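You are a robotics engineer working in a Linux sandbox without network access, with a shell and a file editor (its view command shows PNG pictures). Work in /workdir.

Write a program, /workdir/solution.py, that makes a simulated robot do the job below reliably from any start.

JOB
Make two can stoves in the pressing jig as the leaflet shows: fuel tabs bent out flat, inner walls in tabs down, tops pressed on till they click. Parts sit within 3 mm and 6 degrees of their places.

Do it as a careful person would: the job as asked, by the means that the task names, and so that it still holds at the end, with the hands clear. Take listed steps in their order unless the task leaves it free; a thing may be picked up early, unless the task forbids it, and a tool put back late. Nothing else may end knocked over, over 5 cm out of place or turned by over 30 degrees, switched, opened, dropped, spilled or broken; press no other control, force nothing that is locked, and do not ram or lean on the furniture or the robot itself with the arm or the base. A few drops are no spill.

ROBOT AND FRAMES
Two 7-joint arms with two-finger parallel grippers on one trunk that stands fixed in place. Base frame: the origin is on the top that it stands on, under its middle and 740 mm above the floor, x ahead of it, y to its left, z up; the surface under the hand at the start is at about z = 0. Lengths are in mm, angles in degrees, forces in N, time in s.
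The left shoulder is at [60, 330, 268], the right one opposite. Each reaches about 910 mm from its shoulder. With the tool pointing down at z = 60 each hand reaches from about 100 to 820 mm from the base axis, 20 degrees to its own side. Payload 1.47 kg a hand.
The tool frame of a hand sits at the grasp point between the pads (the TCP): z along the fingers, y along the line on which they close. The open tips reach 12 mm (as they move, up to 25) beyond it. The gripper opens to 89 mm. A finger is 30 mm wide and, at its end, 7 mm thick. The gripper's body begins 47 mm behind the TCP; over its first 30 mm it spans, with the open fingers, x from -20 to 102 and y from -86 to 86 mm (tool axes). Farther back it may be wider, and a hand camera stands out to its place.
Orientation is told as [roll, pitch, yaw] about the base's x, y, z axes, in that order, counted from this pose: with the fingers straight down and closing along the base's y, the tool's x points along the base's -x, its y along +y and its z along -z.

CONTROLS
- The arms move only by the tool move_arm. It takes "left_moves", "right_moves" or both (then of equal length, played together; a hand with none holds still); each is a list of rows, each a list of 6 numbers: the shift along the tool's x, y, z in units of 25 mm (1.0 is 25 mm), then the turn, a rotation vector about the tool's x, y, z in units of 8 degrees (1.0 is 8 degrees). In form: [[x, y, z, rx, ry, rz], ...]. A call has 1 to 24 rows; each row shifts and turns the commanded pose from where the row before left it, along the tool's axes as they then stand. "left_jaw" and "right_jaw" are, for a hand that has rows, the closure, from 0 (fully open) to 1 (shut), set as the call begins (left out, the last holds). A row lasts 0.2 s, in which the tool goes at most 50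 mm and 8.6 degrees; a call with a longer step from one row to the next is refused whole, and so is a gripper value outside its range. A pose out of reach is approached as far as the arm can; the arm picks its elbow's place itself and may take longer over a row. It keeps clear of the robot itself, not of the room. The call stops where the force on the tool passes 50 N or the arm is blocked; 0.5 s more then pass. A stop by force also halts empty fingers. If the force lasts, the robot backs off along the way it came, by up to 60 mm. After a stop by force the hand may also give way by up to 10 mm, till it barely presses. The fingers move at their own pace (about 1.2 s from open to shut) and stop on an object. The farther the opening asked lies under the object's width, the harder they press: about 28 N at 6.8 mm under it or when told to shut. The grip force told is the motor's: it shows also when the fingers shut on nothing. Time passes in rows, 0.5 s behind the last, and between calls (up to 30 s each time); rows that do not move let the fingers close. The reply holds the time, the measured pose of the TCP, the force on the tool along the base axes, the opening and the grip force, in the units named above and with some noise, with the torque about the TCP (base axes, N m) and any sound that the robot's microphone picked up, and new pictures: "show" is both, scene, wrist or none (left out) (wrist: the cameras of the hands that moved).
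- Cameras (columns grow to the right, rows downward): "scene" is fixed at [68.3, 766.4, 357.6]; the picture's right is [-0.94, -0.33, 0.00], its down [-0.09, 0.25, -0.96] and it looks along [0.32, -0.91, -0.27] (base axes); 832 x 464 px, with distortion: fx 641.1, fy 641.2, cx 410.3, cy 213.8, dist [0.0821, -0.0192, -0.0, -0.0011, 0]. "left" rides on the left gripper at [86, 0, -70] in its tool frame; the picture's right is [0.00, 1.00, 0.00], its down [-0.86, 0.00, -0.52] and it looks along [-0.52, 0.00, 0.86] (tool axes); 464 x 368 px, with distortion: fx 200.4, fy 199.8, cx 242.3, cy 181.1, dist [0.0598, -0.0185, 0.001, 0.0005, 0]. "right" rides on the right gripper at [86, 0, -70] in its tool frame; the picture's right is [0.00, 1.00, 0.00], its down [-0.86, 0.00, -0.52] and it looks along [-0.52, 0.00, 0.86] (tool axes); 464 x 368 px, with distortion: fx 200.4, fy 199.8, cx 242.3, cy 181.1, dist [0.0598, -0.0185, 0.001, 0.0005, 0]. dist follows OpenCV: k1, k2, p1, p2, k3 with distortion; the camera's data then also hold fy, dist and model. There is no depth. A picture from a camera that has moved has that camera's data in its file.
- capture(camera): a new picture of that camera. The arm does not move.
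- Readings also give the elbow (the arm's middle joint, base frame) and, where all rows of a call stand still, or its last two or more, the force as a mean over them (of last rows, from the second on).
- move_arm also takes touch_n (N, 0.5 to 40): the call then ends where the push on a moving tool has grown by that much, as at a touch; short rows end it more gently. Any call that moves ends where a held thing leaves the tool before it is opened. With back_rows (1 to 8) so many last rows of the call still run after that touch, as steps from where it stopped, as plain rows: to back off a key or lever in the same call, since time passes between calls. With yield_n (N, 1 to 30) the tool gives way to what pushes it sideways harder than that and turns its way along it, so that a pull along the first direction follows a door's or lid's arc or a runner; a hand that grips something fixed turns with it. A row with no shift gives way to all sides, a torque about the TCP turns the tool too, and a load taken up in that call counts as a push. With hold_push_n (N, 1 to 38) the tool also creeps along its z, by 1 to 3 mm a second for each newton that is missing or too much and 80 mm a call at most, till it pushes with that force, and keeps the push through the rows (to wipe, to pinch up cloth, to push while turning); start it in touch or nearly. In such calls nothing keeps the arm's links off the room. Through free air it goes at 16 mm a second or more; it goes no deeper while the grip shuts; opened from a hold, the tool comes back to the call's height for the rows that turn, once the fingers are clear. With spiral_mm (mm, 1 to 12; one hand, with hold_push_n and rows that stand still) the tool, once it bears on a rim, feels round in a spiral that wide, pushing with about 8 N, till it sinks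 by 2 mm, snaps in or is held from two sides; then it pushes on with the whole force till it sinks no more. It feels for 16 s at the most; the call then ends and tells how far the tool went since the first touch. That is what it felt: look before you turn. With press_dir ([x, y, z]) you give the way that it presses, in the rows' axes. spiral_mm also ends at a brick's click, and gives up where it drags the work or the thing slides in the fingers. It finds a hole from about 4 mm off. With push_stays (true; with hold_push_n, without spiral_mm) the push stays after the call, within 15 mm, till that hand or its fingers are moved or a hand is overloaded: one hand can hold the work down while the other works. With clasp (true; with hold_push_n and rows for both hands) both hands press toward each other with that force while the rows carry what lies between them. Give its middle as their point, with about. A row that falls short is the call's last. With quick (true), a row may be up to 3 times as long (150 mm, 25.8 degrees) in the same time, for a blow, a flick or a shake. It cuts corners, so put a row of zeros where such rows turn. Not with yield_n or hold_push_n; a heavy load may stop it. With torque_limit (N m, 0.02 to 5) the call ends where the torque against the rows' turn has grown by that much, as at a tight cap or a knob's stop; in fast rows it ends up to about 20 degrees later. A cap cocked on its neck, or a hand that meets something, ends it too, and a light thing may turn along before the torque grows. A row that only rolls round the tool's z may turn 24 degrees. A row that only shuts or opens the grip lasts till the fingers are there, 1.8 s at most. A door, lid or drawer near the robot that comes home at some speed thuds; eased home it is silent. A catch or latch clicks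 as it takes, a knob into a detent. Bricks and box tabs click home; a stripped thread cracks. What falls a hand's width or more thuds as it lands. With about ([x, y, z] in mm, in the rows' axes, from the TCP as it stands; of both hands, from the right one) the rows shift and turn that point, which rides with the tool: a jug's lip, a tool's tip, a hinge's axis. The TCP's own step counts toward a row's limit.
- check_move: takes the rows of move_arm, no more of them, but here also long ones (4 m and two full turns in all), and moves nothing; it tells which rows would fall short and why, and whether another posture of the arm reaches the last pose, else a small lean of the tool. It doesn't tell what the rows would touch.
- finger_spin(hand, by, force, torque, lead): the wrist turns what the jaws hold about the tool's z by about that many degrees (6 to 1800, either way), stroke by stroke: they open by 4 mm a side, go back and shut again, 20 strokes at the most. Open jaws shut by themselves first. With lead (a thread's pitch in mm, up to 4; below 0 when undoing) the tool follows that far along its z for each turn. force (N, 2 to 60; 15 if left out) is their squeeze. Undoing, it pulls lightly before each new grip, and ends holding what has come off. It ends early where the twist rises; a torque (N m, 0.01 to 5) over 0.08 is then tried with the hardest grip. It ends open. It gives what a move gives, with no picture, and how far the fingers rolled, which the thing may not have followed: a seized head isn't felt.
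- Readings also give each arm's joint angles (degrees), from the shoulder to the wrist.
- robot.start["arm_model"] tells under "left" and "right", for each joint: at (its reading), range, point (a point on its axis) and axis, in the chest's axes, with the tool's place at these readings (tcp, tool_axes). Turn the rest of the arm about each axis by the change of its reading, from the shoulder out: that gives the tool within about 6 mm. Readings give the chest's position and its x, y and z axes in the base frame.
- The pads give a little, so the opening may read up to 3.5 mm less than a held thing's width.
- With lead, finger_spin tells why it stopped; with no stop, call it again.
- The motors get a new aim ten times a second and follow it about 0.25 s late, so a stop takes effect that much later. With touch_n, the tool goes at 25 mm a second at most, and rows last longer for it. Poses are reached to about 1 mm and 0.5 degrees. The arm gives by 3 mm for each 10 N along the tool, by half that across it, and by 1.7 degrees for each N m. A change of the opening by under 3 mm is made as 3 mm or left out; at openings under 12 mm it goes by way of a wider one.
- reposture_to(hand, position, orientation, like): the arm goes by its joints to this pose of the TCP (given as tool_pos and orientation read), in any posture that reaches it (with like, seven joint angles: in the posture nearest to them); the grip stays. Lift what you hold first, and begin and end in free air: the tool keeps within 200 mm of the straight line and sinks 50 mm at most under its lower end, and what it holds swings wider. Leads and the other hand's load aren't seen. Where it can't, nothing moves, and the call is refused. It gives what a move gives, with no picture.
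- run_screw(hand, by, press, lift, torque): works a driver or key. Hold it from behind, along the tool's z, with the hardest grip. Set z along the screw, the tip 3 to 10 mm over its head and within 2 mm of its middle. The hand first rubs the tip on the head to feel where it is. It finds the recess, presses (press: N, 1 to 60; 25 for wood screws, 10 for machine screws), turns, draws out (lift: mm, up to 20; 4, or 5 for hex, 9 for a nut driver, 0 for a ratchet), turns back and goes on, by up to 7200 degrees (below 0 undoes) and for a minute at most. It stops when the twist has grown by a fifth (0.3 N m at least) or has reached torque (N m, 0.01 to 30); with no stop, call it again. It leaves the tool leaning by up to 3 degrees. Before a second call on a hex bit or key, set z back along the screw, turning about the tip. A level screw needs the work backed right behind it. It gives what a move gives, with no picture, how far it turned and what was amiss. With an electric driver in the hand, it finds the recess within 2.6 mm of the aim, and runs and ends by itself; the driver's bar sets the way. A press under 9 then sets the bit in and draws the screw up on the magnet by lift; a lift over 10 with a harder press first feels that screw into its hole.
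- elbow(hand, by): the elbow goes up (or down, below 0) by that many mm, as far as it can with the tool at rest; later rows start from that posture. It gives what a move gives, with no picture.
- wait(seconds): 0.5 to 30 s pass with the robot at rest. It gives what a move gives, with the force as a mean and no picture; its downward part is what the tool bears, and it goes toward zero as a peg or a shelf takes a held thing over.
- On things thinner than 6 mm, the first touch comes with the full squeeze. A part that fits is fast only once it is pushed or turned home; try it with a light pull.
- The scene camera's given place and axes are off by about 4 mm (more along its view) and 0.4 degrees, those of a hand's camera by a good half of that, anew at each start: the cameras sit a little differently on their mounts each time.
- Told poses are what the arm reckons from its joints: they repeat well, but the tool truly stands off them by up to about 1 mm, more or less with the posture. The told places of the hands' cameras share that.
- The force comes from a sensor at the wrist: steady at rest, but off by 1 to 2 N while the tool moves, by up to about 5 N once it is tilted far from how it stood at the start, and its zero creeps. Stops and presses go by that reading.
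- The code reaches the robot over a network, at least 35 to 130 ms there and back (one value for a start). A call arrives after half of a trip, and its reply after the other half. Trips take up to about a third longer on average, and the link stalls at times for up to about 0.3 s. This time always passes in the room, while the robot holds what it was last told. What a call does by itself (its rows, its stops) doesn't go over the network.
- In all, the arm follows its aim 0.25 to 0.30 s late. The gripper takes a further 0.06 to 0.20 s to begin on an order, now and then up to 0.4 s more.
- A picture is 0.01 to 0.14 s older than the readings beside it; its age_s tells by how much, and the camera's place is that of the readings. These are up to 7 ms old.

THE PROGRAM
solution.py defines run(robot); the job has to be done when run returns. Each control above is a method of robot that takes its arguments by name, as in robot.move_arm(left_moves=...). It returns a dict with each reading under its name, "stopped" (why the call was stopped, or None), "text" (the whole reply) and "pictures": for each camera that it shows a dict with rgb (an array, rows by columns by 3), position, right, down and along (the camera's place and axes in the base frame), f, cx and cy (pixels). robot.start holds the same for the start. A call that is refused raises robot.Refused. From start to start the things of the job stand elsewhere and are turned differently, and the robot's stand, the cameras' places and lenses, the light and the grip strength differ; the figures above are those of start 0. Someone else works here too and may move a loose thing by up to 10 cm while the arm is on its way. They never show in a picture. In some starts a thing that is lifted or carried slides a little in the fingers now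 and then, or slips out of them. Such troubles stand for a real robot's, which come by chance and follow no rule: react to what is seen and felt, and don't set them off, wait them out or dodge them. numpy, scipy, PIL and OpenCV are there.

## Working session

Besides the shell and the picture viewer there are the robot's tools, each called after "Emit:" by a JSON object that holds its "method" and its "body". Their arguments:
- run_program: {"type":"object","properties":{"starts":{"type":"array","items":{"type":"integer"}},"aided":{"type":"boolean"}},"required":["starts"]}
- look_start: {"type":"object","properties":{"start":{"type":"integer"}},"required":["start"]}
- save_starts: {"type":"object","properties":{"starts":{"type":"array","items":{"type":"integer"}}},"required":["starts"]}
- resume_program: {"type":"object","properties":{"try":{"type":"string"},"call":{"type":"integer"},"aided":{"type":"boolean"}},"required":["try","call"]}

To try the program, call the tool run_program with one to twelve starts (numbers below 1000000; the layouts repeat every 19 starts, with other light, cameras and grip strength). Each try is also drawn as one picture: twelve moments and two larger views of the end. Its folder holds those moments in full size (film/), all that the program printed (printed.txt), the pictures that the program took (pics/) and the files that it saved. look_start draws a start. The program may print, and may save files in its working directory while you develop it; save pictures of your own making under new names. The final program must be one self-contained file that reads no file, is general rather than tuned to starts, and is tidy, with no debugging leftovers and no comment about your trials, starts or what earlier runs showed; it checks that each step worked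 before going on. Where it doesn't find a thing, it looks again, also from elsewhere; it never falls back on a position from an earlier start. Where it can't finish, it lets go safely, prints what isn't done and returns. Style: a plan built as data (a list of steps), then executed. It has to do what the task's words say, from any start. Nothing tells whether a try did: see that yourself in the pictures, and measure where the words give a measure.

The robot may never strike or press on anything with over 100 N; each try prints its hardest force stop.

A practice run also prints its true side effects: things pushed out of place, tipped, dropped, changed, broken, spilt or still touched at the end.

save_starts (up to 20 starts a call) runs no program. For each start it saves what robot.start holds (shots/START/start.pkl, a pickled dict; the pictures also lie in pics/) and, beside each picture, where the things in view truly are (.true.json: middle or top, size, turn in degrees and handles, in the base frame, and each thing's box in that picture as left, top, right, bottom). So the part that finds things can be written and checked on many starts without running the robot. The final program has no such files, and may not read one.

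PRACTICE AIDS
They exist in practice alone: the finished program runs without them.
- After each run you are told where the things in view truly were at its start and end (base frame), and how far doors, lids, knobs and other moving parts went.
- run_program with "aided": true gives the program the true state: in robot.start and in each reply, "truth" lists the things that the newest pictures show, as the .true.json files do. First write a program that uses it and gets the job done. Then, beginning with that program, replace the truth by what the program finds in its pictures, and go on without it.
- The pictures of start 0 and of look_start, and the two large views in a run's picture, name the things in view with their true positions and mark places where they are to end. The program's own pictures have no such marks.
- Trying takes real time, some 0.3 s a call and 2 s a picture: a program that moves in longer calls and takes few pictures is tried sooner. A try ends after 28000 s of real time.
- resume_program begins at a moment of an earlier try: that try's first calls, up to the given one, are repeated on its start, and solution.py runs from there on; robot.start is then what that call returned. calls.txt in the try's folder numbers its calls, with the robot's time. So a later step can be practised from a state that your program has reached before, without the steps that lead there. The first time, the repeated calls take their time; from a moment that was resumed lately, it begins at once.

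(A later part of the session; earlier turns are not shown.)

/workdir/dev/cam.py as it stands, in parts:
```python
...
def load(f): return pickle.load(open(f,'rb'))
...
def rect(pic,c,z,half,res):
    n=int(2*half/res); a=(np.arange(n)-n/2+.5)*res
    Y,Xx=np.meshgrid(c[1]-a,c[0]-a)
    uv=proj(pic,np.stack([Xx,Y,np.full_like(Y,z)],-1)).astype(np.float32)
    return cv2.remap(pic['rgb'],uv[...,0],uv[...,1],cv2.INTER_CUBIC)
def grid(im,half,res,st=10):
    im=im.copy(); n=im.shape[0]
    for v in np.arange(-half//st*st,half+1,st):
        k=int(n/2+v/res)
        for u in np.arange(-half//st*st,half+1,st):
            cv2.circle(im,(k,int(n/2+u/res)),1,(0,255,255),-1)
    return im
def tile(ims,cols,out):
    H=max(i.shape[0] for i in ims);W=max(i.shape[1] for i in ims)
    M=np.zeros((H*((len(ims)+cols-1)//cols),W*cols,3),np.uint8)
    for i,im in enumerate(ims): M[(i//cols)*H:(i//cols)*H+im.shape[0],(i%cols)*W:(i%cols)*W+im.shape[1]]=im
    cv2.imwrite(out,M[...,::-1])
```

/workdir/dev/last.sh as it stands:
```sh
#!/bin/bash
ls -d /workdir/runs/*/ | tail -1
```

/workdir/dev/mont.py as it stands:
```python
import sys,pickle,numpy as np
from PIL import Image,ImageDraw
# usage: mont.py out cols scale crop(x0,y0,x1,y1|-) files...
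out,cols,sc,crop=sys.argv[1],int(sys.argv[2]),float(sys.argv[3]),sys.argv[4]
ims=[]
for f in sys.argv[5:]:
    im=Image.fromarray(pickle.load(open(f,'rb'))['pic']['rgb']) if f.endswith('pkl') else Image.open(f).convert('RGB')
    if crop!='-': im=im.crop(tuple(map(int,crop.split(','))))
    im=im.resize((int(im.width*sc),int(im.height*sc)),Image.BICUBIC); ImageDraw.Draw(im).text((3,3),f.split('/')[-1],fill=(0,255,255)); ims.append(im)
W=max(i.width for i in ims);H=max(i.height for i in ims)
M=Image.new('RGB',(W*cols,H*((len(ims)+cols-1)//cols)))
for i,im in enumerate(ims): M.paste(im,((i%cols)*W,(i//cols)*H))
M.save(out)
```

Emit:
{"method": "resume_program", "body": {"try": "runs/021_start1", "call": 275, "aided": true}}

```text
start 1: the program ran to its end; ended at 357 s after 30 calls; force stops 0; side effects: none; picture: runs/022_start1/film.png
truly, at the start (base frame, mm): green can bottom middle [441.0, -251.0, 23.0], turned -166.0 degrees; green inner wall middle [265.0, 85.0, 27.0], turned 90.0 degrees; yellow can bottom middle [439.0, -84.0, 23.0], turned -2.0 degrees; yellow inner wall middle [265.0, -295.0, 27.0], turned 90.0 degrees; green can top middle [345.0, 169.0, 27.0], turned 165.0 degrees; yellow can top middle [335.0, -405.0, 27.0], turned -90.0 degrees; three dot green fuel tab middle [257.0, 105.0, 42.0], turned to 25.0 degrees (shut 0.0, open 90.0); one dot green fuel tab middle [251.0, 68.0, 42.0], turned to 25.0 degrees (shut 0.0, open 90.0); one dot yellow fuel tab middle [252.0, -312.0, 42.0], turned to 25.0 degrees (shut 0.0, open 90.0); pressing jig middle [335.0, -105.0, 24.0], turned -90.0 degrees; stove leaflet middle [611.0, -79.0, 133.0], turned -91.0 degrees; stove making board middle [335.0, -105.0, 15.0], turned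 -90.0 degrees
truly, at the end (base frame, mm): green can bottom middle [442.0, -251.0, 23.0], turned -166.0 degrees; green inner wall middle [265.0, 85.0, 27.0], turned 90.0 degrees; yellow can bottom middle [337.0, -171.0, 43.0], turned -3.0 degrees; yellow inner wall middle [336.0, -172.0, 48.0], turned -37.0 degrees; green can top middle [345.0, 169.0, 27.0], turned 165.0 degrees; yellow can top middle [337.0, -171.0, 57.0], turned -72.0 degrees; one dot yellow fuel tab middle [313.0, -172.0, 36.0], turned to 94.2 degrees (shut 0.0, open 90.0); three dot yellow fuel tab middle [349.0, -192.0, 36.0], turned to 91.3 degrees (shut 0.0, open 90.0); pressing jig middle [337.0, -105.0, 24.0], turned -90.0 degrees; stove making board middle [335.0, -105.0, 15.0], turned -90.0 degrees; two dot green fuel tab middle [287.0, 82.0, 42.0], turned to 25.0 degrees (shut 0.0, open 90.0); three dot green fuel tab middle [257.0, 105.0, 42.0], turned to 25.0 degrees (shut 0.0, open 90.0); one dot green fuel tab middle [252.0, 68.0, 42.0], turned to 25.0 degrees (shut 0.0, open 90.0); stove leaflet middle [611.0, -79.0, 133.0], turned -91.0 degrees; checked dish towel middle [636.0, 352.0, 24.0], its own corners [[645.0, 220.0, 1.0], [587.0, 319.0, 1.0], [707.0, 468.0, 1.0], [688.0, 312.0, 14.0]], 19% lying open
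truly, parts that move: three dot green fuel tab turns from 0 (shut) to 90 (open) degrees: 25 at the start, 25 to 25 on the way, 25 at the end; one dot green fuel tab turns from 0 (shut) to 90 (open) degrees: 25 at the start, 25 to 25 on the way, 25 at the end; one dot yellow fuel tab turns from 0 (shut) to 90 (open) degrees: 25 at the start, 25 to 94.2 on the way, 94.2 at the end; three dot yellow fuel tab turns from 0 (shut) to 90 (open) degrees: 91.3 at the start, 91.3 to 91.3 on the way, 91.3 at the end; two dot green fuel tab turns from 0 (shut) to 90 (open) degrees: 25 at the start, 25 to 25 on the way, 25 at the end
337.0, -170.0, 42.0], -3.0, 0)]
5 [ 1.5  1.6 73.8] [-4.6, -1.3, 17.9] 28.4 [('heard', 'snap')] [([337.0, -170.0, 56.0], -72.0, 0), ([337.0, -170.0, 42.0], -3.0, 0)]
6 [ 1.9  1.7 73.7] [-5.0, -1.0, 21.4] 28.8 [] [([338.0, -170.0, 56.0], -72.0, 0), ([337.0, -170.0, 42.0], -3.0, 0)]
7 [ 2.3  2.1 71.4] [-5.1, -1.8, 22.5] 40.0 [] [([338.0, -170.0, 56.0], -72.0, 0), ([338.0, -170.0, 42.0], -3.0, 0)]
8 [ 2.4  2.1 72. ] [-6.9, -2.9, 28.8] 36.0 [] [([338.0, -170.0, 56.0], -72.0, 0), ([338.0, -170.0, 42.0], -3.0, 0)]
9 [ 3.1  2.7 72.3] [-8.8, -1.6, 34.1] 33.7 [] [([338.0, -170.0, 56.0], -72.0, 1), ([338.0, -170.0, 42.0], -3.0, 0)]
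10 [ 3.5  3.1 72.4] [-9.4, -1.4, 36.3] 32.4 [] [([339.0, -170.0, 56.0], -72.0, 1), ([338.0, -170.0, 42.0], -3.0, 0)]
11 [ 3.4  2.7 69.8] [-8.9, -4.3, 38.5] 42.5 [] [([339.0, -169.0, 56.0], -72.0, 1), ([339.0, -169.0, 42.0], -3.0, 0)]
[([337.0, -171.0, 57.0], -72.0, 0), ([337.0, -171.0, 43.0], -3.0, 0), ([336.0, -172.0, 48.0], -37.0, 180)] {'one': 94.2, 'three': 91.3}
............................................................................................................................................................................................................................................................................................................................................................................................................................................................................................................................................................................................................................................................................................................................................................................................................................................................................................................................................................................................................................................................................................................................................................................................................................................................................................................................................................................................................................................................................................................................................................
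```

```bash
cd /workdir; d=$(dev/last.sh); cat $d/printed.txt | grep -v '^to' | cut -c1-220; tail -1 $d/calls.txt
```

```text
75.47692307692307 [([337.0, -171.0, 58.0], -70.0, 0)]
1 [ 0.4 -0.2 75.2] [0.2, -0.2, 3.8] 33.1 [] [([337.0, -171.0, 57.0], -70.0, 0), ([336.0, -171.0, 42.0], -2.0, 0)]
rce: [0.2, -0.2, 3.8]
right_mean force: [0.39, -0.07, 3.97]
right_moment: [0.01, 0.03, -0.01]
right_width: 33.1
right_finger_force: 0.1
right_joint angles: [31.3, -16.7, -1.5, 157.7, -0.7, 38.8, -149.7]
right_elbow: [31.9, -349.0, 563.9]
right joints allow a turn about the tool's z of: [360.0, -30.0]
chest position: [0.1, -0.0, 267.9]
chest axes: [[1.0, 0.0, 0.0], [0.0, 1.0, 0.0], [0.0, 0.0, 1.0]]
2 [ 0.6  0.1 75. ] [-0.9, -0.6, 8.4] 33.7 [] [([337.0, -171.0, 57.0], -70.0, 0), ([337.0, -171.0, 42.0], -2.0, 0)]
3 [ 1.2  0.8 74.2] [-2.3, 0.1, 12.0] 32.8 [] [([337.0, -170.0, 57.0], -72.0, 0), ([337.0, -170.0, 42.0], -3.0, 0)]
4 [ 1.4  1.3 74.6] [-3.8, -1.1, 15.9] 28.4 [] [([337.0, -170.0, 57.0], -72.0, 0), ([337.0, -170.0, 42.0], -3.0, 0)]
5 [ 1.5  1.6 73.8] [-4.6, -1.3, 17.9] 28.4 [('heard', 'snap')] [([337.0, -170.0, 56.0], -72.0, 0), ([337.0, -170.0, 42.0], -3.0, 0)]
6 [ 1.9  1.7 73.7] [-5.0, -1.0, 21.4] 28.8 [] [([338.0, -170.0, 56.0], -72.0, 0), ([337.0, -170.0, 42.0], -3.0, 0)]
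7 [ 2.3  2.1 71.4] [-5.1, -1.8, 22.5] 40.0 [] [([338.0, -170.0, 56.0], -72.0, 0), ([338.0, -170.0, 42.0], -3.0, 0)]
8 [ 2.4  2.1 72. ] [-6.9, -2.9, 28.8] 36.0 [] [([338.0, -170.0, 56.0], -72.0, 0), ([338.0, -170.0, 42.0], -3.0, 0)]
9 [ 3.1  2.7 72.3] [-8.8, -1.6, 34.1] 33.7 [] [([338.0, -170.0, 56.0], -72.0, 1), ([338.0, -170.0, 42.0], -3.0, 0)]
10 [ 3.5  3.1 72.4] [-9.4, -1.4, 36.3] 32.4 [] [([339.0, -170.0, 56.0], -72.0, 1), ([338.0, -170.0, 42.0], -3.0, 0)]
11 [ 3.4  2.7 69.8] [-8.9, -4.3, 38.5] 42.5 [] [([339.0, -169.0, 56.0], -72.0, 1), ([339.0, -169.0, 42.0], -3.0, 0)]
[([337.0, -171.0, 57.0], -72.0, 0), ([337.0, -171.0, 43.0], -3.0, 0), ([336.0, -172.0, 48.0], -37.0, 180)] {'one': 94.2, 'three': 91.3}
............................................................................................................................................................................................................................
305 356.8 s capture
```

```bash
cd /workdir/dev
python3 mont.py ../pics/t.png 5 0.8 - $(for i in 0 2 3 4 5 6 7 8 9 10 11 12 13 15 17; do echo ../shots/$i/pics/000_right.png; done)
```

```text
(no output)
```

View /workdir/pics/t.png

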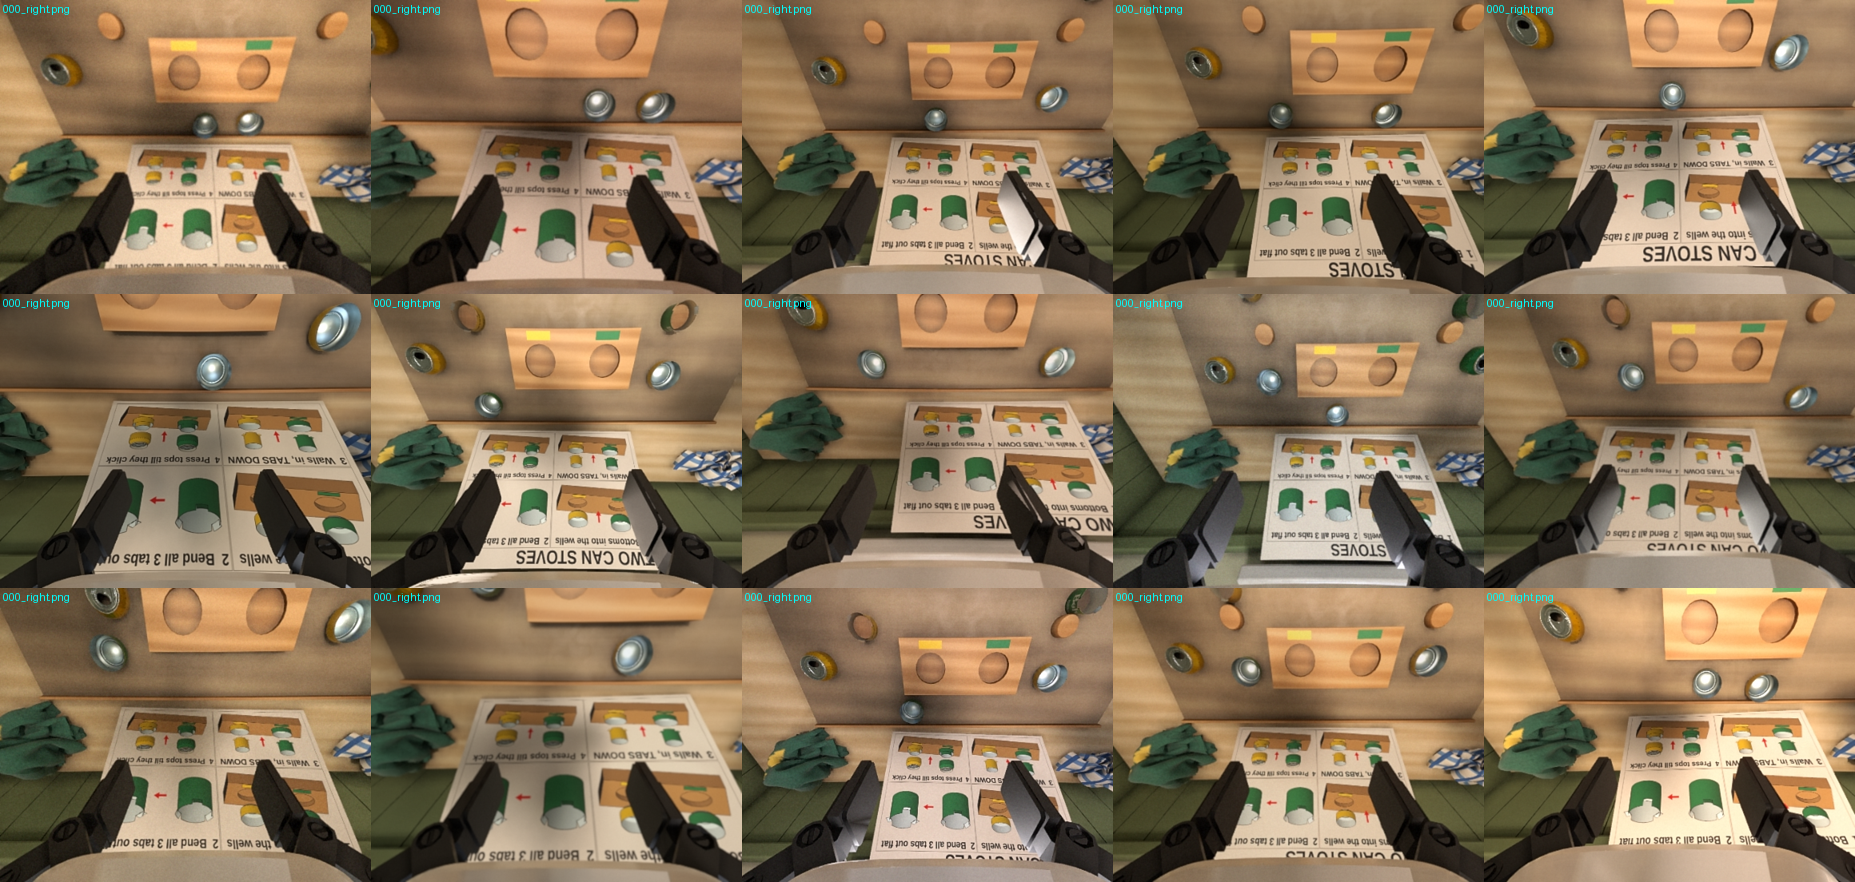

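```bash
mkdir -p /workdir/dev/src; cd /workdir/dev; python3 - <<'E'
import pickle,json,numpy as np
s=pickle.load(open('/workdir/shots/1/start.pkl','rb'))
for k,v in s['pictures']['left'].items():
    if k!='rgb': print(k,v)
for i in range(19):
    T={}
    for c in ('scene','left','right'):
        for t in json.load(open(f'/workdir/shots/{i}/pics/000_{c}.true.json'))['things']: T[t['name']]=t
    j=T.get('pressing jig'); J=np.array(j['centre']) if j else None
    print(i,j and (j['centre'][:2],j['yaw']),' '.join(f"{n[0]}{n.split()[-1][0]}{tuple(int(v) for v in (np.array(t['centre'])-J*[1,1,0]))}{'T%d'%t['tilt'] if t['tilt'] else ''}" for n,t in sorted(T.items()) if ('can ' in n or 'wall' in n)), 'L',(np.array(T['stove leaflet']['centre'])-J)[:2],T['stove leaflet']['yaw'])
E
python3 - <<'E'
import sys; sys.path.insert(0,'/workdir/dev')
from cam import *
d=load('/workdir/runs/021_start1/w2.pkl')['pic']
s=load('/workdir/shots/1/start.pkl')['pictures']
ims=[grid(rect(s['right'],(470,-250),29,60,.25),60,.25),grid(rect(s['right'],(470,-250),9,60,.25),60,.25),grid(rect(d,(470,-170),29,60,.25),60,.25)]
tile(ims,3,'/workdir/pics/t.png')
E
```

```text
position [295.6  88.4 391.4]
right [-1.e-04  1.e+00 -1.e-04]
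down [8.563e-01 1.000e-04 5.165e-01]
along [ 5.165e-01 -1.000e-04 -8.563e-01]
f 200.4
cx 242.3
cy 181.1
fy 199.8
dist [ 0.0598 -0.0185  0.001   0.0005  0.    ]
model radial
age_s 0.044
0 ([335.0, -55.0], -90.0) gb(114, -20, 23) gt(17, 343, 27) gw(-134, 206, 27) yb(108, 82, 23) yt(0, -300, 27) yw(-165, -201, 23)T17 L [275.   0.] -90.0
1 ([335.0, -105.0], -90.0) gb(106, -146, 23) gt(10, 274, 27) gw(-70, 190, 27) yb(104, 21, 23) yt(0, -300, 27) yw(-70, -190, 27) L [276.  26.] -91.0
2 ([335.0, -155.0], -90.0) gb(105, 54, 23) gt(-16, 429, 18) gw(-136, 181, 27) yb(109, 160, 23) yt(0, -300, 27) yw(-141, -174, 27) L [269.  19.] -92.0
3 ([335.0, -55.0], -90.0) gb(109, -70, 23) gt(-10, 355, 27) gw(-135, 211, 27) yb(60, 200, 23) yt(0, -300, 27) yw(-163, -197, 24)T18 L [275.  11.] -91.0
4 ([335.0, 45.0], -90.0) gb(107, -157, 23) gt(-24, 334, 27) gw(-126, 207, 27) yb(106, 92, 23) yt(0, -300, 27) yw(-141, -214, 27) L [269.   7.] -89.0
5 ([285.0, -5.0], -90.0) gb(113, -48, 23) gt(-21, 326, 27) gw(-135, 191, 27) yb(34, 176, 23) yt(0, -300, 27) yw(-160, -193, 24)T21 L [270. -32.] -88.0
6 ([285.0, -155.0], -90.0) gb(112, 41, 23) gt(-23, 367, 27) gw(-161, 200, 24)T19 yb(54, 217, 23) yt(0, -300, 27) yw(-70, -190, 27) L [267.  55.] -90.0
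7 ([335.0, -55.0], -90.0) gb(97, -197, 23) gt(12, 412, 18) gw(-70, 190, 27) yb(30, 198, 23) yt(0, -300, 27) yw(-70, -190, 27) L [274. -43.] -91.0
8 ([335.0, 45.0], -90.0) gb(90, -197, 23) gt(-32, 366, 27) gw(-70, 190, 27) yb(86, 210, 23) yt(0, -300, 27) yw(-159, -197, 25)T22 L [276.  78.] -90.0
9 ([335.0, -55.0], -90.0) gb(23, -190, 23) gt(-18, 274, 27) gw(-114, 204, 27) yb(107, -22, 23) yt(0, -300, 27) yw(-143, -207, 27) L [274.  13.] -90.0
10 ([285.0, -105.0], -90.0) gb(44, -180, 23) gt(-24, 394, 22)T11 gw(-160, 189, 24)T21 yb(95, 216, 23) yt(0, -300, 27) yw(-70, -190, 27) L [279. -72.] -91.0
11 ([335.0, -55.0], -90.0) gb(60, -200, 23) gt(3, 384, 24)T14 gw(-70, 190, 27) yb(16, 210, 23) yt(-20, -180, 27) yw(-147, -175, 27) L [273.  -5.] -91.0
12 ([335.0, 45.0], -90.0) gb(-4, -182, 23) gt(-35, 319, 27) gw(-121, 177, 27) yb(101, 41, 23) yt(0, -300, 27) yw(-109, -183, 27) L [274. -31.] -89.0
13 ([335.0, -105.0], -90.0) gb(101, -113, 23) gt(27, 390, 23)T12 gw(-107, 204, 27) yb(23, 193, 23) yt(0, -300, 27) yw(-70, -190, 27) L [275.  31.] -92.0
14 ([335.0, -55.0], -90.0) gb(42, -189, 23) gt(14, 285, 27) gw(-170, 207, 23)T14 yb(110, 25, 23) yt(0, -300, 27) yw(-130, -192, 27) L [273.  -6.] -88.0
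15 ([335.0, -55.0], -90.0) gb(23, -179, 23) gt(18, 389, 23)T12 gw(-132, 175, 27) yb(5, 197, 23) yt(0, -300, 27) yw(-113, -187, 27) L [269. -27.] -90.0
16 ([335.0, -155.0], -90.0) gb(111, -134, 23) gt(-20, 369, 27) gw(-108, 202, 27) yb(105, -2, 23) yt(0, -300, 27) yw(-142, -183, 27) L [268.  53.] -90.0
17 ([335.0, -55.0], -90.0) gb(102, -41, 23) gt(0, 300, 27) gw(-132, 173, 27) yb(113, 75, 23) yt(0, -300, 27) yw(-70, -190, 27) L [277. -10.] -88.0
18 ([335.0, 45.0], -90.0) gb(98, -188, 23) gt(19, 317, 27) gw(-70, 190, 27) yb(45, 183, 23) yt(0, -300, 27) yw(-70, -190, 27) L [274.  32.] -90.0
```

View /workdir/pics/t.png

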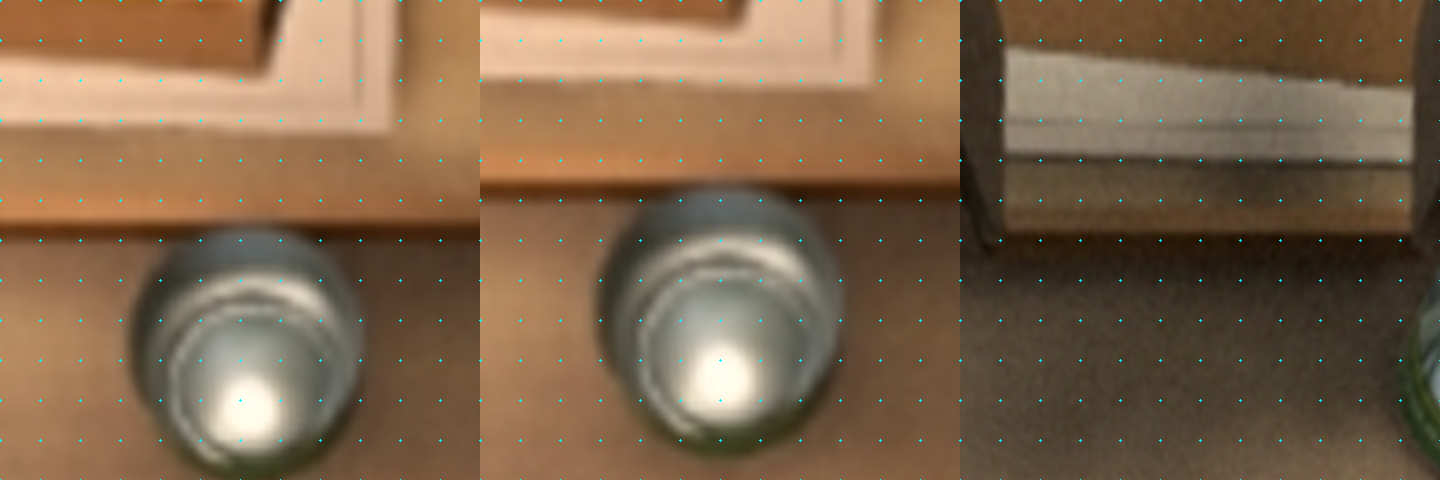

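```bash
cd /workdir/dev/src; cat > a_base.py <<'E'
"""Makes two can stoves in the pressing jig.

The hand cameras find the jig and the parts by fitting their outlines. Each inner wall is turned
over by passing it from hand to hand, and its tabs are bent on an edge of the jig.
Lengths are in mm, angles in degrees and forces in N.
"""
from dataclasses import dataclass, field

import cv2
import numpy as np
from scipy.spatial.transform import Rotation

EX, EY, UP = np.eye(3)
COLOURS = ("green", "yellow")

# The board and what is fixed on it, about the middle of the jig, x away from the robot.
BOARD_Z, BOARD_HALF = 9.0, (150.0, 370.0)
JIG_Z, JIG_HALF = 39.0, (55.0, 125.0)
WELL_Z, WELL_Y, WELL_RADIUS = 29.0, 65.0, 30.3
POST_Z, POST_X, POST_Y, POST_RADIUS = 29.0, -70.0, 190.0, 18.0
RAIL_Z, RAIL_X = 29.0, 140.0
LEAFLET_X, LEAFLET_Z, LEAFLET_SLOPE = 165.0, 270.0, 0.72

# The robot's own posts, as (x, y, radius, height).
COLUMNS = ((60.0, 330.0, 68.0, 340.0), (60.0, -330.0, 68.0, 340.0), (0.0, 0.0, 45.0, 900.0))
CAMERA_IN_TOOL = np.array([86.0, 0.0, -70.0])
FULL_OPENING = 89.0


class Trouble(Exception):
    """A step did not work out."""


def unit(v):
    return v / np.maximum(np.linalg.norm(v, axis=-1, keepdims=True), 1e-9)


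def heading(degrees):
    a = np.radians(degrees)
    return np.stack([np.cos(a), np.sin(a), np.zeros_like(a)], -1)


def bearing(v):
    return float(np.degrees(np.arctan2(v[1], v[0])))


def angle_between(a, b):
    return float(np.degrees(np.arccos(np.clip(unit(a) @ unit(b), -1, 1))))


def level(p, z=0.0):
    return np.array([p[0], p[1], z], float)


def turn(axis, degrees):
    return Rotation.from_rotvec(unit(np.asarray(axis, float)) * np.radians(degrees)).as_matrix()


def swing(a, b):
    """The smallest turn that takes the direction a to the direction b."""
    return turn(np.cross(a, b) + 1e-9 * np.roll(a, 1), angle_between(a, b))


def frame(z, x):
    """Axes with the given z, and x as near to the given one as can be."""
    z = unit(np.asarray(z, float))
    x = unit(x - z * np.sum(x * z, -1, keepdims=True))
    return np.stack([x, np.cross(z, x), z], -1)


def tool_axes(yaw, pitch=0.0, roll=0.0):
    return Rotation.from_euler("xyz", [roll, pitch, yaw], degrees=True).as_matrix() * [-1, 1, -1]


def tool_angles(axes):
    return Rotation.from_matrix(axes * [-1, 1, -1]).as_euler("xyz", degrees=True)


def reach_of_tips(opening):
    """How far the finger tips stand out beyond the TCP."""
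    return float(np.interp(opening, [0, 15, 30, 43, 57, 70, 89], [24.5, 25.1, 24.9, 23.7, 21.6, 18.9, 12.1]))


def hand_points(opening):
    """Points on the outside of the fingers, the gripper and its camera, in the tool's axes."""
    tip, half = reach_of_tips(opening), opening / 2
    points = [(x, side * (half + out), tip - back)
              for back in (0, 7, 14, 22, 30, 38) for out in (0, 8 + 0.22 * back)
              for x in (-15, -7.5, 0, 7.5, 15) for side in (-1, 1)]
    points += [(x, side * y, z) for y, z in ((half + 30, tip - 50), (half + 42, -47), (86, -77))
               for x in (-20, 20) for side in (-1, 1)]
    points += [(x, y, z) for x in (-42, 42) for y in (-42, 42) for z in (-77, -150)]
    points += [(x, y, z) for x in (70, 106) for y in (-22, 22) for z in (-50, -95)]
    return np.array(points, float)


def box_distance(p, low, high):
    d = np.maximum(np.asarray(low) - p, p - np.asarray(high))
    return np.linalg.norm(np.maximum(d, 0), axis=-1) + np.minimum(d.max(-1), 0)


def cylinder_distance(p, foot, axis, radius, height):
    along = (p - foot) @ axis
    side = np.linalg.norm(p - foot - along[..., None] * axis, axis=-1) - radius
    end = np.maximum(-along, along - height)
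    return np.hypot(np.maximum(side, 0), np.maximum(end, 0)) + np.minimum(np.maximum(side, end), 0)


E
cat > b_arm.py <<'E'
class Chain:
    """An arm's kinematics, for many postures at once."""

    def __init__(self, model, chest, side):
        self.side, self.chest = side, np.array(chest, float)
        self.at, self.range = np.array(model["at"]), np.array(model["range"])
        self.points, self.axes = np.array(model["point"]), unit(np.array(model["axis"]))
        self.tcp, self.tool = np.array(model["tcp"]), np.array(model["tool_axes"]).T

    def forward(self, q):
        R, t = np.tile(np.eye(3), (len(q), 1, 1)), np.tile(self.chest, (len(q), 1))
        axes, points = [], []
        for i, (axis, point) in enumerate(zip(self.axes, self.points)):
            axes.append(R @ axis)
            points.append(R @ point + t)
            R = R @ Rotation.from_rotvec(np.radians(q[:, i] - self.at[i])[:, None] * axis).as_matrix()
            t = points[-1] - R @ point
        return R @ self.tcp + t, R @ self.tool, np.stack(axes, 1), np.stack(points, 1)

    def solve(self, p, R):
        """Elbow-up postures for tool poses, and how many degrees each keeps from the joints' ends."""
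        p, R = np.reshape(p, (-1, 3)), np.reshape(R, (-1, 3, 3))
        wrist = p - 150 * R[:, :, 2] - self.points[0]
        q = np.tile([0.0, 0, 0, 120, 0, 70, 0], (len(p), 1))
        q[:, 0] = -self.side * np.degrees(np.arctan2(wrist[:, 1], wrist[:, 0]))
        for i in range(36):
            P, Q, axes, points = self.forward(q)
            if i in (0, 4):
                twist = np.swapaxes(Q, 1, 2) @ R
                spin = np.degrees(np.arctan2(twist[:, 1, 0] - twist[:, 0, 1], twist[:, 0, 0] + twist[:, 1, 1]))
                q[:, 6] += spin * np.sign(self.axes[6] @ self.tool[:, 2])
                continue
            error = np.hstack([(p - P) / 300, Rotation.from_matrix(R @ np.swapaxes(Q, 1, 2)).as_rotvec()])
            J = np.concatenate([np.cross(axes, P[:, None] - points) / 300, axes], 2)
            J[:, 2] = 0
            step = (J @ np.linalg.solve(np.swapaxes(J, 1, 2) @ J + 1e-4 * np.eye(6), error[..., None]))[..., 0]
            q += np.degrees(step * np.minimum(1, 0.4 / (np.abs(step).max(1, keepdims=True) + 1e-9)))
        q = (q + 180) % 360 - 180
        margin = np.minimum(q - self.range[:, 0], self.range[:, 1] - q).min(1)
        return q, np.where(np.linalg.norm(error, axis=1) < 0.01, margin, -180.0)


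class Arm:
    """One arm with its gripper and camera. It keeps track of the pose it was last told."""

    def __init__(self, cell, name):
        self.cell, self.name, self.side = cell, name, 1 if name == "left" else -1
        start = cell.robot.start
        self.chain = Chain(start["arm_model"][name], start["chest position"], self.side)
        self.aim = self.pose()
        self.mount_error = np.zeros(6)
        self.force_zero = np.zeros(3)
        self.held = None

    def reading(self, key):
        return np.array(self.cell.readings[f"{self.name}_{key}"], float)

    def pose(self):
        roll, pitch, yaw = self.reading("orientation")
        return self.reading("tool_pos"), tool_axes(yaw, pitch, roll)

    def opening(self):
        return float(self.reading("width"))

    def rows_to(self, p, R, step):
        p0, R0 = self.aim
        twist = Rotation.from_matrix(R0.T @ R).as_rotvec()
        n = int(np.ceil(max(np.linalg.norm(p - p0) / step, np.degrees(np.linalg.norm(twist)) / 7, 1)))
        rows = []
        for i in range(n):
            now = R0 @ Rotation.from_rotvec(twist * i / n).as_matrix()
            rows.append(np.r_[now.T @ (p - p0) / 25, np.degrees(twist) / 8] / n)
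        return [row.tolist() for row in rows]

    def can_move(self, p, R):
        reply = self.cell.robot.check_move(**{f"{self.name}_moves": self.rows_to(p, R, 400)[:24]})
        return bool(reply["every row is in reach"])

    def move(self, p, R=None, step=35.0, rest=0, touch=None):
        """Goes in a straight line, by step mm a row. Tells whether it got there unstopped."""
        R = self.aim[1] if R is None else R
        rows = self.rows_to(p, R, step) + [[0.0] * 6] * rest
        options = {"touch_n": touch} if touch else {}
        self.aim = np.array(p, float), R
        while rows:
            count = 24 if len(rows) >= 24 + rest else max(len(rows) - rest, 0) if len(rows) > 24 else 24
            reply = self.cell.call("move_arm", **{f"{self.name}_moves": rows[:count]}, **options)
            rows = rows[count:]
            if reply["stopped"]:
                self.aim = self.pose()
                return False
        at, axes = self.pose()
        give = 3 + np.linalg.norm(self.force()) / 1.5
        if np.linalg.norm(at - p) > give or np.degrees(Rotation.from_matrix(axes.T @ R).magnitude()) > 3:
            self.aim = at, axes
            return False
        return True

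    def settle(self, p, R=None, step=20.0):
        """Goes to a pose in free air and takes out what error is left."""
        R = self.aim[1] if R is None else R
        arrived = self.move(p, R, step, rest=2)
        for _ in range(2):
            if arrived and np.linalg.norm(self.pose()[0] - p) < 0.45:
                break
            self.aim = self.pose()[0], self.aim[1]
            arrived = self.move(p, R, step, rest=2)
        return arrived

    def force(self):
        key = "mean force" if f"{self.name}_mean force" in self.cell.readings else "contact_force"
        return self.reading(key) - self.force_zero

    def tare(self):
        self.force_zero = self.force_zero + self.force()

    def nudge(self, shift):
        """A small step. Gives the place reached and the force on the tool there."""
        self.move(self.aim[0] + shift, step=2.0, rest=2)
        return self.pose()[0], self.force()

    def set_jaws(self, opening):
        closure = float(np.clip(1 - opening / FULL_OPENING, 0, 1))
        self.cell.call("move_arm", **{f"{self.name}_moves": [[0.0] * 6], f"{self.name}_jaw": closure})
        return self.opening()

    def travel(self, p, R, depth=0):
        """Goes by the joints to a pose in free air, by way of higher poses where that is safer."""
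        q, margin = self.chain.solve(p, R)
        if margin[0] < 0:
            raise Trouble(f"the {self.name} arm cannot reach a pose")
        share = np.linspace(0, 1, 21)[:, None]
        way, axes = self.chain.forward(self.reading("joint angles") * (1 - share) + q * share)[:2]
        room = self.cell.hand_room(self, way, axes, self.opening())
        if depth < 2 and room[2:-2].min() < min(35, room[0] - 4, room[-1] - 4):
            middle = (way[0] + p) / 2
            vias = np.array([level(middle + [out, 0, 0], middle[2] + up) for up in (40, 90, 150) for out in (0, 50, 110)])
            via_axes = np.tile(axes[10], (len(vias), 1, 1))
            worth = np.minimum(self.cell.hand_room(self, vias, via_axes, self.opening()), 70)
            worth[self.chain.solve(vias, via_axes)[1] < 3] = -np.inf
            if worth.max() > room[2:-2].min():
                self.travel(vias[np.argmax(worth)], axes[10], depth + 1)
                return self.travel(p, R, depth + 1)
        try:
            reply = self.cell.call("reposture_to", hand=self.name, position=np.asarray(p, float).tolist(),
                                   orientation=tool_angles(R).tolist(), like=q[0].tolist())
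        except self.cell.robot.Refused as refusal:
            raise Trouble(f"the {self.name} arm cannot go to a pose: {refusal}") from refusal
        self.aim = np.array(p, float), R
        if reply["stopped"] or np.linalg.norm(self.pose()[0] - p) > 5:
            self.aim = self.pose()
            raise Trouble(f"the {self.name} arm was stopped on its way")

    def picture(self):
        reply = self.cell.call("capture", camera=self.name)
        return View(reply["pictures"][self.name], self)


E
cat > ../col_harness.py <<'E'
import pickle, time
class View:
    def __init__(s,pic,arm): s.d={'pic':pic,'arm':arm.name,'pose':arm.pose(),'opening':arm.opening()}
class Cell:
    def __init__(s,robot):
        s.robot=robot; s.readings=robot.start; s.truth={}; s.note(robot.start); s.arms=[Arm(s,n) for n in('left','right')]; s.J=None
    def note(s,r):
        for t in r.get('truth') or []: s.truth[t['name']]=t
    def call(s,name,**kw):
        r=getattr(s.robot,name)(**kw); s.note(r)
        if 'left_tool_pos' in r: s.readings=r
        if r.get('stopped'): print('STOP',name,r['stopped'])
        return r
    def hand_room(s,arm,p,R,opening):
        P=np.asarray(p)[:,None]+hand_points(opening)@np.swapaxes(R,1,2)
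        d=P[...,2]-48
        for x,y,r,h in COLUMNS: d=np.minimum(d,cylinder_distance(P,np.array([x,y,0]),UP,r,h))
        return d.min(1)
def run(robot):
    c=Cell(robot); out=[]
    def shot(a,tag):
        v=a.picture().d; v['tag']=tag; out.append(v)
    def park(a): a.travel(np.array([330,a.side*440,300.]),tool_axes(a.side*20))
    def cam(a,C,R,how='travel'):
        p=np.array(C,float)-R@CAMERA_IN_TOOL
        if how=='travel': a.travel(p,R); a.move(p,rest=1)
        else: a.move(p,R,rest=2)
    for a in c.arms: park(a)
    for a in c.arms:
        for x,y,z,pitch in [(260,370,340,22),(330,250,340,0),(250,130,340,22),(330,10,340,0)]:
            cam(a,[x,y*a.side,z],tool_axes(0,pitch)); shot(a,'survey')
        J=level(c.truth['pressing jig']['centre'],39)
        for yaw,pitch,h,back in [(0,0,190,70),(90,15,230,20),(180,0,190,70),(130,20,135,0)]:
            yaw*=a.side; cam(a,J+h*UP-back*heading(yaw),tool_axes(yaw,pitch)); shot(a,'jig')
        for n,t in list(c.truth.items()):
            if not('can ' in n or 'wall' in n) or 'tab' in n or (t['centre'][1]>J[1])!=(a.side>0): continue
            T=np.array(t['centre'])+18*UP; best=None
            cands=[(yaw*a.side,pitch,h) for h in(125,145) for pitch in(15,30,45) for yaw in(0,30,-20,60,90)]
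            for yaw,pitch,h in cands:
                R=tool_axes(yaw,pitch); back=-heading(yaw); sh=-(pitch-15)*2.2
                ps=np.array([T+h*UP+back*(u+sh)+R[:,1]*v-R@CAMERA_IN_TOOL for u,v in[(-10,-70),(-10,70),(75,0)]]); Rs=np.tile(R,(3,1,1))
                if c.hand_room(a,ps,Rs,89).min()>8 and a.chain.solve(ps,Rs)[1].min()>10: best=(ps,R); print(n,yaw,pitch,h); break
            if best is None: print('NO VIEW',n); continue
            try:
                ps,R=best; a.travel(ps[2]+60*UP,R)
                for p in ps[::-1]:
                    if not a.move(p,R,rest=2): print('short',n,(a.pose()[0]-p).round())
                    shot(a,n)
                a.move(a.aim[0]+70*UP)
            except Trouble as e: print(n,e)
        park(a)
    pickle.dump({'views':out,'truth':c.truth},open('views.pkl','wb'))
    print(c.readings['clock'],time.process_time()); print('.'*1500)
E
cd ..; cat src/a_base.py src/b_arm.py col_harness.py > ../solution.py
```

```text
(no output)
```

Emit:
{"method": "run_program", "body": {"starts": [2,5], "aided": true}}

```text
start 2: the program crashed; ended at 0 s after 0 calls; force stops 0; side effects: none; picture: runs/023_start2/film.png
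truly, at the start (base frame, mm): green can bottom middle [440.0, -101.0, 23.0], turned -13.0 degrees; green inner wall middle [199.0, 26.0, 27.0], turned 81.0 degrees; yellow can bottom middle [444.0, 5.0, 23.0], turned -169.0 degrees; yellow inner wall middle [194.0, -329.0, 27.0], turned -177.0 degrees; green can top middle [319.0, 274.0, 18.0], turned -155.0 degrees; yellow can top middle [335.0, -455.0, 27.0], turned -90.0 degrees; stove leaflet middle [604.0, -136.0, 133.0], turned -92.0 degrees; pressing jig middle [335.0, -155.0, 24.0], turned -90.0 degrees; stove making board middle [335.0, -155.0, 15.0], turned -90.0 degrees; two dot green fuel tab middle [220.0, 20.0, 42.0], turned to 25.0 degrees (shut 0.0, open 90.0); checked dish towel middle [636.0, 302.0, 24.0], its own corners [[645.0, 170.0, 1.0], [587.0, 269.0, 1.0], [707.0, 418.0, 1.0], [688.0, 262.0, 14.0]], 19% lying open
truly, at the end (base frame, mm): green can bottom middle [440.0, -101.0, 23.0], turned -13.0 degrees; green inner wall middle [199.0, 26.0, 27.0], turned 81.0 degrees; yellow can bottom middle [444.0, 5.0, 23.0], turned -169.0 degrees; yellow inner wall middle [194.0, -329.0, 27.0], turned -177.0 degrees; green can top middle [319.0, 274.0, 18.0], turned -155.0 degrees; yellow can top middle [335.0, -455.0, 27.0], turned -90.0 degrees; stove leaflet middle [604.0, -136.0, 133.0], turned -92.0 degrees; pressing jig middle [335.0, -155.0, 24.0], turned -90.0 degrees; stove making board middle [335.0, -155.0, 15.0], turned -90.0 degrees; two dot green fuel tab middle [220.0, 20.0, 42.0], turned to 25.0 degrees (shut 0.0, open 90.0); checked dish towel middle [636.0, 302.0, 24.0], its own corners [[645.0, 170.0, 1.0], [587.0, 269.0, 1.0], [707.0, 418.0, 1.0], [688.0, 262.0, 14.0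]], 19% lying open
truly, parts that move: two dot green fuel tab turns from 0 (shut) to 90 (open) degrees: 25 at the start, 25 to 25 on the way, 25 at the end
Traceback (most recent call last):
  File "solution.py", line 294, in run
    for a in c.arms: park(a)
                     ~~~~^^^
  File "solution.py", line 289, in park
    def park(a): a.travel(np.array([330,a.side*440,300.]),tool_axes(a.side*20))
                 ~~~~~~~~^^^^^^^^^^^^^^^^^^^^^^^^^^^^^^^^^^^^^^^^^^^^^^^^^^^^^^
  File "solution.py", line 239, in travel
    raise Trouble(f"the {self.name} arm cannot reach a pose")
<run_path>.Trouble: the left arm cannot reach a pose

start 5: the program crashed; ended at 0 s after 0 calls; force stops 0; side effects: none; picture: runs/023_start5/film.png
truly, at the start (base frame, mm): green can bottom middle [398.0, -53.0, 23.0], turned 162.0 degrees; green inner wall middle [150.0, 186.0, 27.0], turned -72.0 degrees; yellow can bottom middle [319.0, 171.0, 23.0], turned -14.0 degrees; yellow inner wall middle [125.0, -198.0, 24.0], turned 132.0 degrees; green can top middle [264.0, 321.0, 27.0], turned 37.0 degrees; yellow can top middle [285.0, -305.0, 27.0], turned -90.0 degrees; stove leaflet middle [555.0, -37.0, 133.0], turned -88.0 degrees; pressing jig middle [285.0, -5.0, 24.0], turned -90.0 degrees; stove making board middle [285.0, -5.0, 15.0], turned -90.0 degrees; three dot green fuel tab middle [164.0, 169.0, 42.0], turned to 25.0 degrees (shut 0.0, open 90.0); checked dish towel middle [586.0, 452.0, 24.0], its own corners [[595.0, 320.0, 1.0], [537.0, 419.0, 1.0], [657.0, 568.0, 1.0], [638.0, 411.0, 14.0]], 19% lying open; one dot yellow fuel tab middle [122.0, -220.0, 39.0], turned to 25.0 degrees (shut 0.0, open 90.0)
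truly, at the end (base frame, mm): green can bottom middle [398.0, -53.0, 23.0], turned 162.0 degrees; green inner wall middle [150.0, 186.0, 27.0], turned -72.0 degrees; yellow can bottom middle [319.0, 171.0, 23.0], turned -14.0 degrees; yellow inner wall middle [125.0, -198.0, 24.0], turned 132.0 degrees; green can top middle [264.0, 321.0, 27.0], turned 37.0 degrees; yellow can top middle [285.0, -305.0, 27.0], turned -90.0 degrees; stove leaflet middle [555.0, -37.0, 133.0], turned -88.0 degrees; pressing jig middle [285.0, -5.0, 24.0], turned -90.0 degrees; stove making board middle [285.0, -5.0, 15.0], turned -90.0 degrees; three dot green fuel tab middle [164.0, 169.0, 42.0], turned to 25.0 degrees (shut 0.0, open 90.0); checked dish towel middle [586.0, 452.0, 24.0], its own corners [[595.0, 320.0, 1.0], [537.0, 419.0, 1.0], [657.0, 568.0, 1.0], [638.0, 411.0, 14.0]], 19% lying open; one dot yellow fuel tab middle [122.0, -220.0, 39.0], turned to 25.0 degrees (shut 0.0, open 90.0)
truly, parts that move: three dot green fuel tab turns from 0 (shut) to 90 (open) degrees: 25 at the start, 25 to 25 on the way, 25 at the end; one dot yellow fuel tab turns from 0 (shut) to 90 (open) degrees: 25 at the start, 25 to 25 on the way, 25 at the end
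Traceback (most recent call last):
  File "solution.py", line 294, in run
    for a in c.arms: park(a)
                     ~~~~^^^
  File "solution.py", line 289, in park
    def park(a): a.travel(np.array([330,a.side*440,300.]),tool_axes(a.side*20))
                 ~~~~~~~~^^^^^^^^^^^^^^^^^^^^^^^^^^^^^^^^^^^^^^^^^^^^^^^^^^^^^^
  File "solution.py", line 239, in travel
    raise Trouble(f"the {self.name} arm cannot reach a pose")
<run_path>.Trouble: the left arm cannot reach a pose
```

```bash
cd /workdir; for d in $(ls -d runs/*/ | tail -2); do echo $d; cut -c1-200 $d/printed.txt; done
```

```text
runs/023_start2/
Traceback (most recent call last):
  File "solution.py", line 294, in run
    for a in c.arms: park(a)
                     ~~~~^^^
  File "solution.py", line 289, in park
    def park(a): a.travel(np.array([330,a.side*440,300.]),tool_axes(a.side*20))
                 ~~~~~~~~^^^^^^^^^^^^^^^^^^^^^^^^^^^^^^^^^^^^^^^^^^^^^^^^^^^^^^
  File "solution.py", line 239, in travel
    raise Trouble(f"the {self.name} arm cannot reach a pose")
<run_path>.Trouble: the left arm cannot reach a pose
runs/023_start5/
Traceback (most recent call last):
  File "solution.py", line 294, in run
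    for a in c.arms: park(a)
                     ~~~~^^^
  File "solution.py", line 289, in park
    def park(a): a.travel(np.array([330,a.side*440,300.]),tool_axes(a.side*20))
                 ~~~~~~~~^^^^^^^^^^^^^^^^^^^^^^^^^^^^^^^^^^^^^^^^^^^^^^^^^^^^^^
  File "solution.py", line 239, in travel
    raise Trouble(f"the {self.name} arm cannot reach a pose")
<run_path>.Trouble: the left arm cannot reach a pose
```

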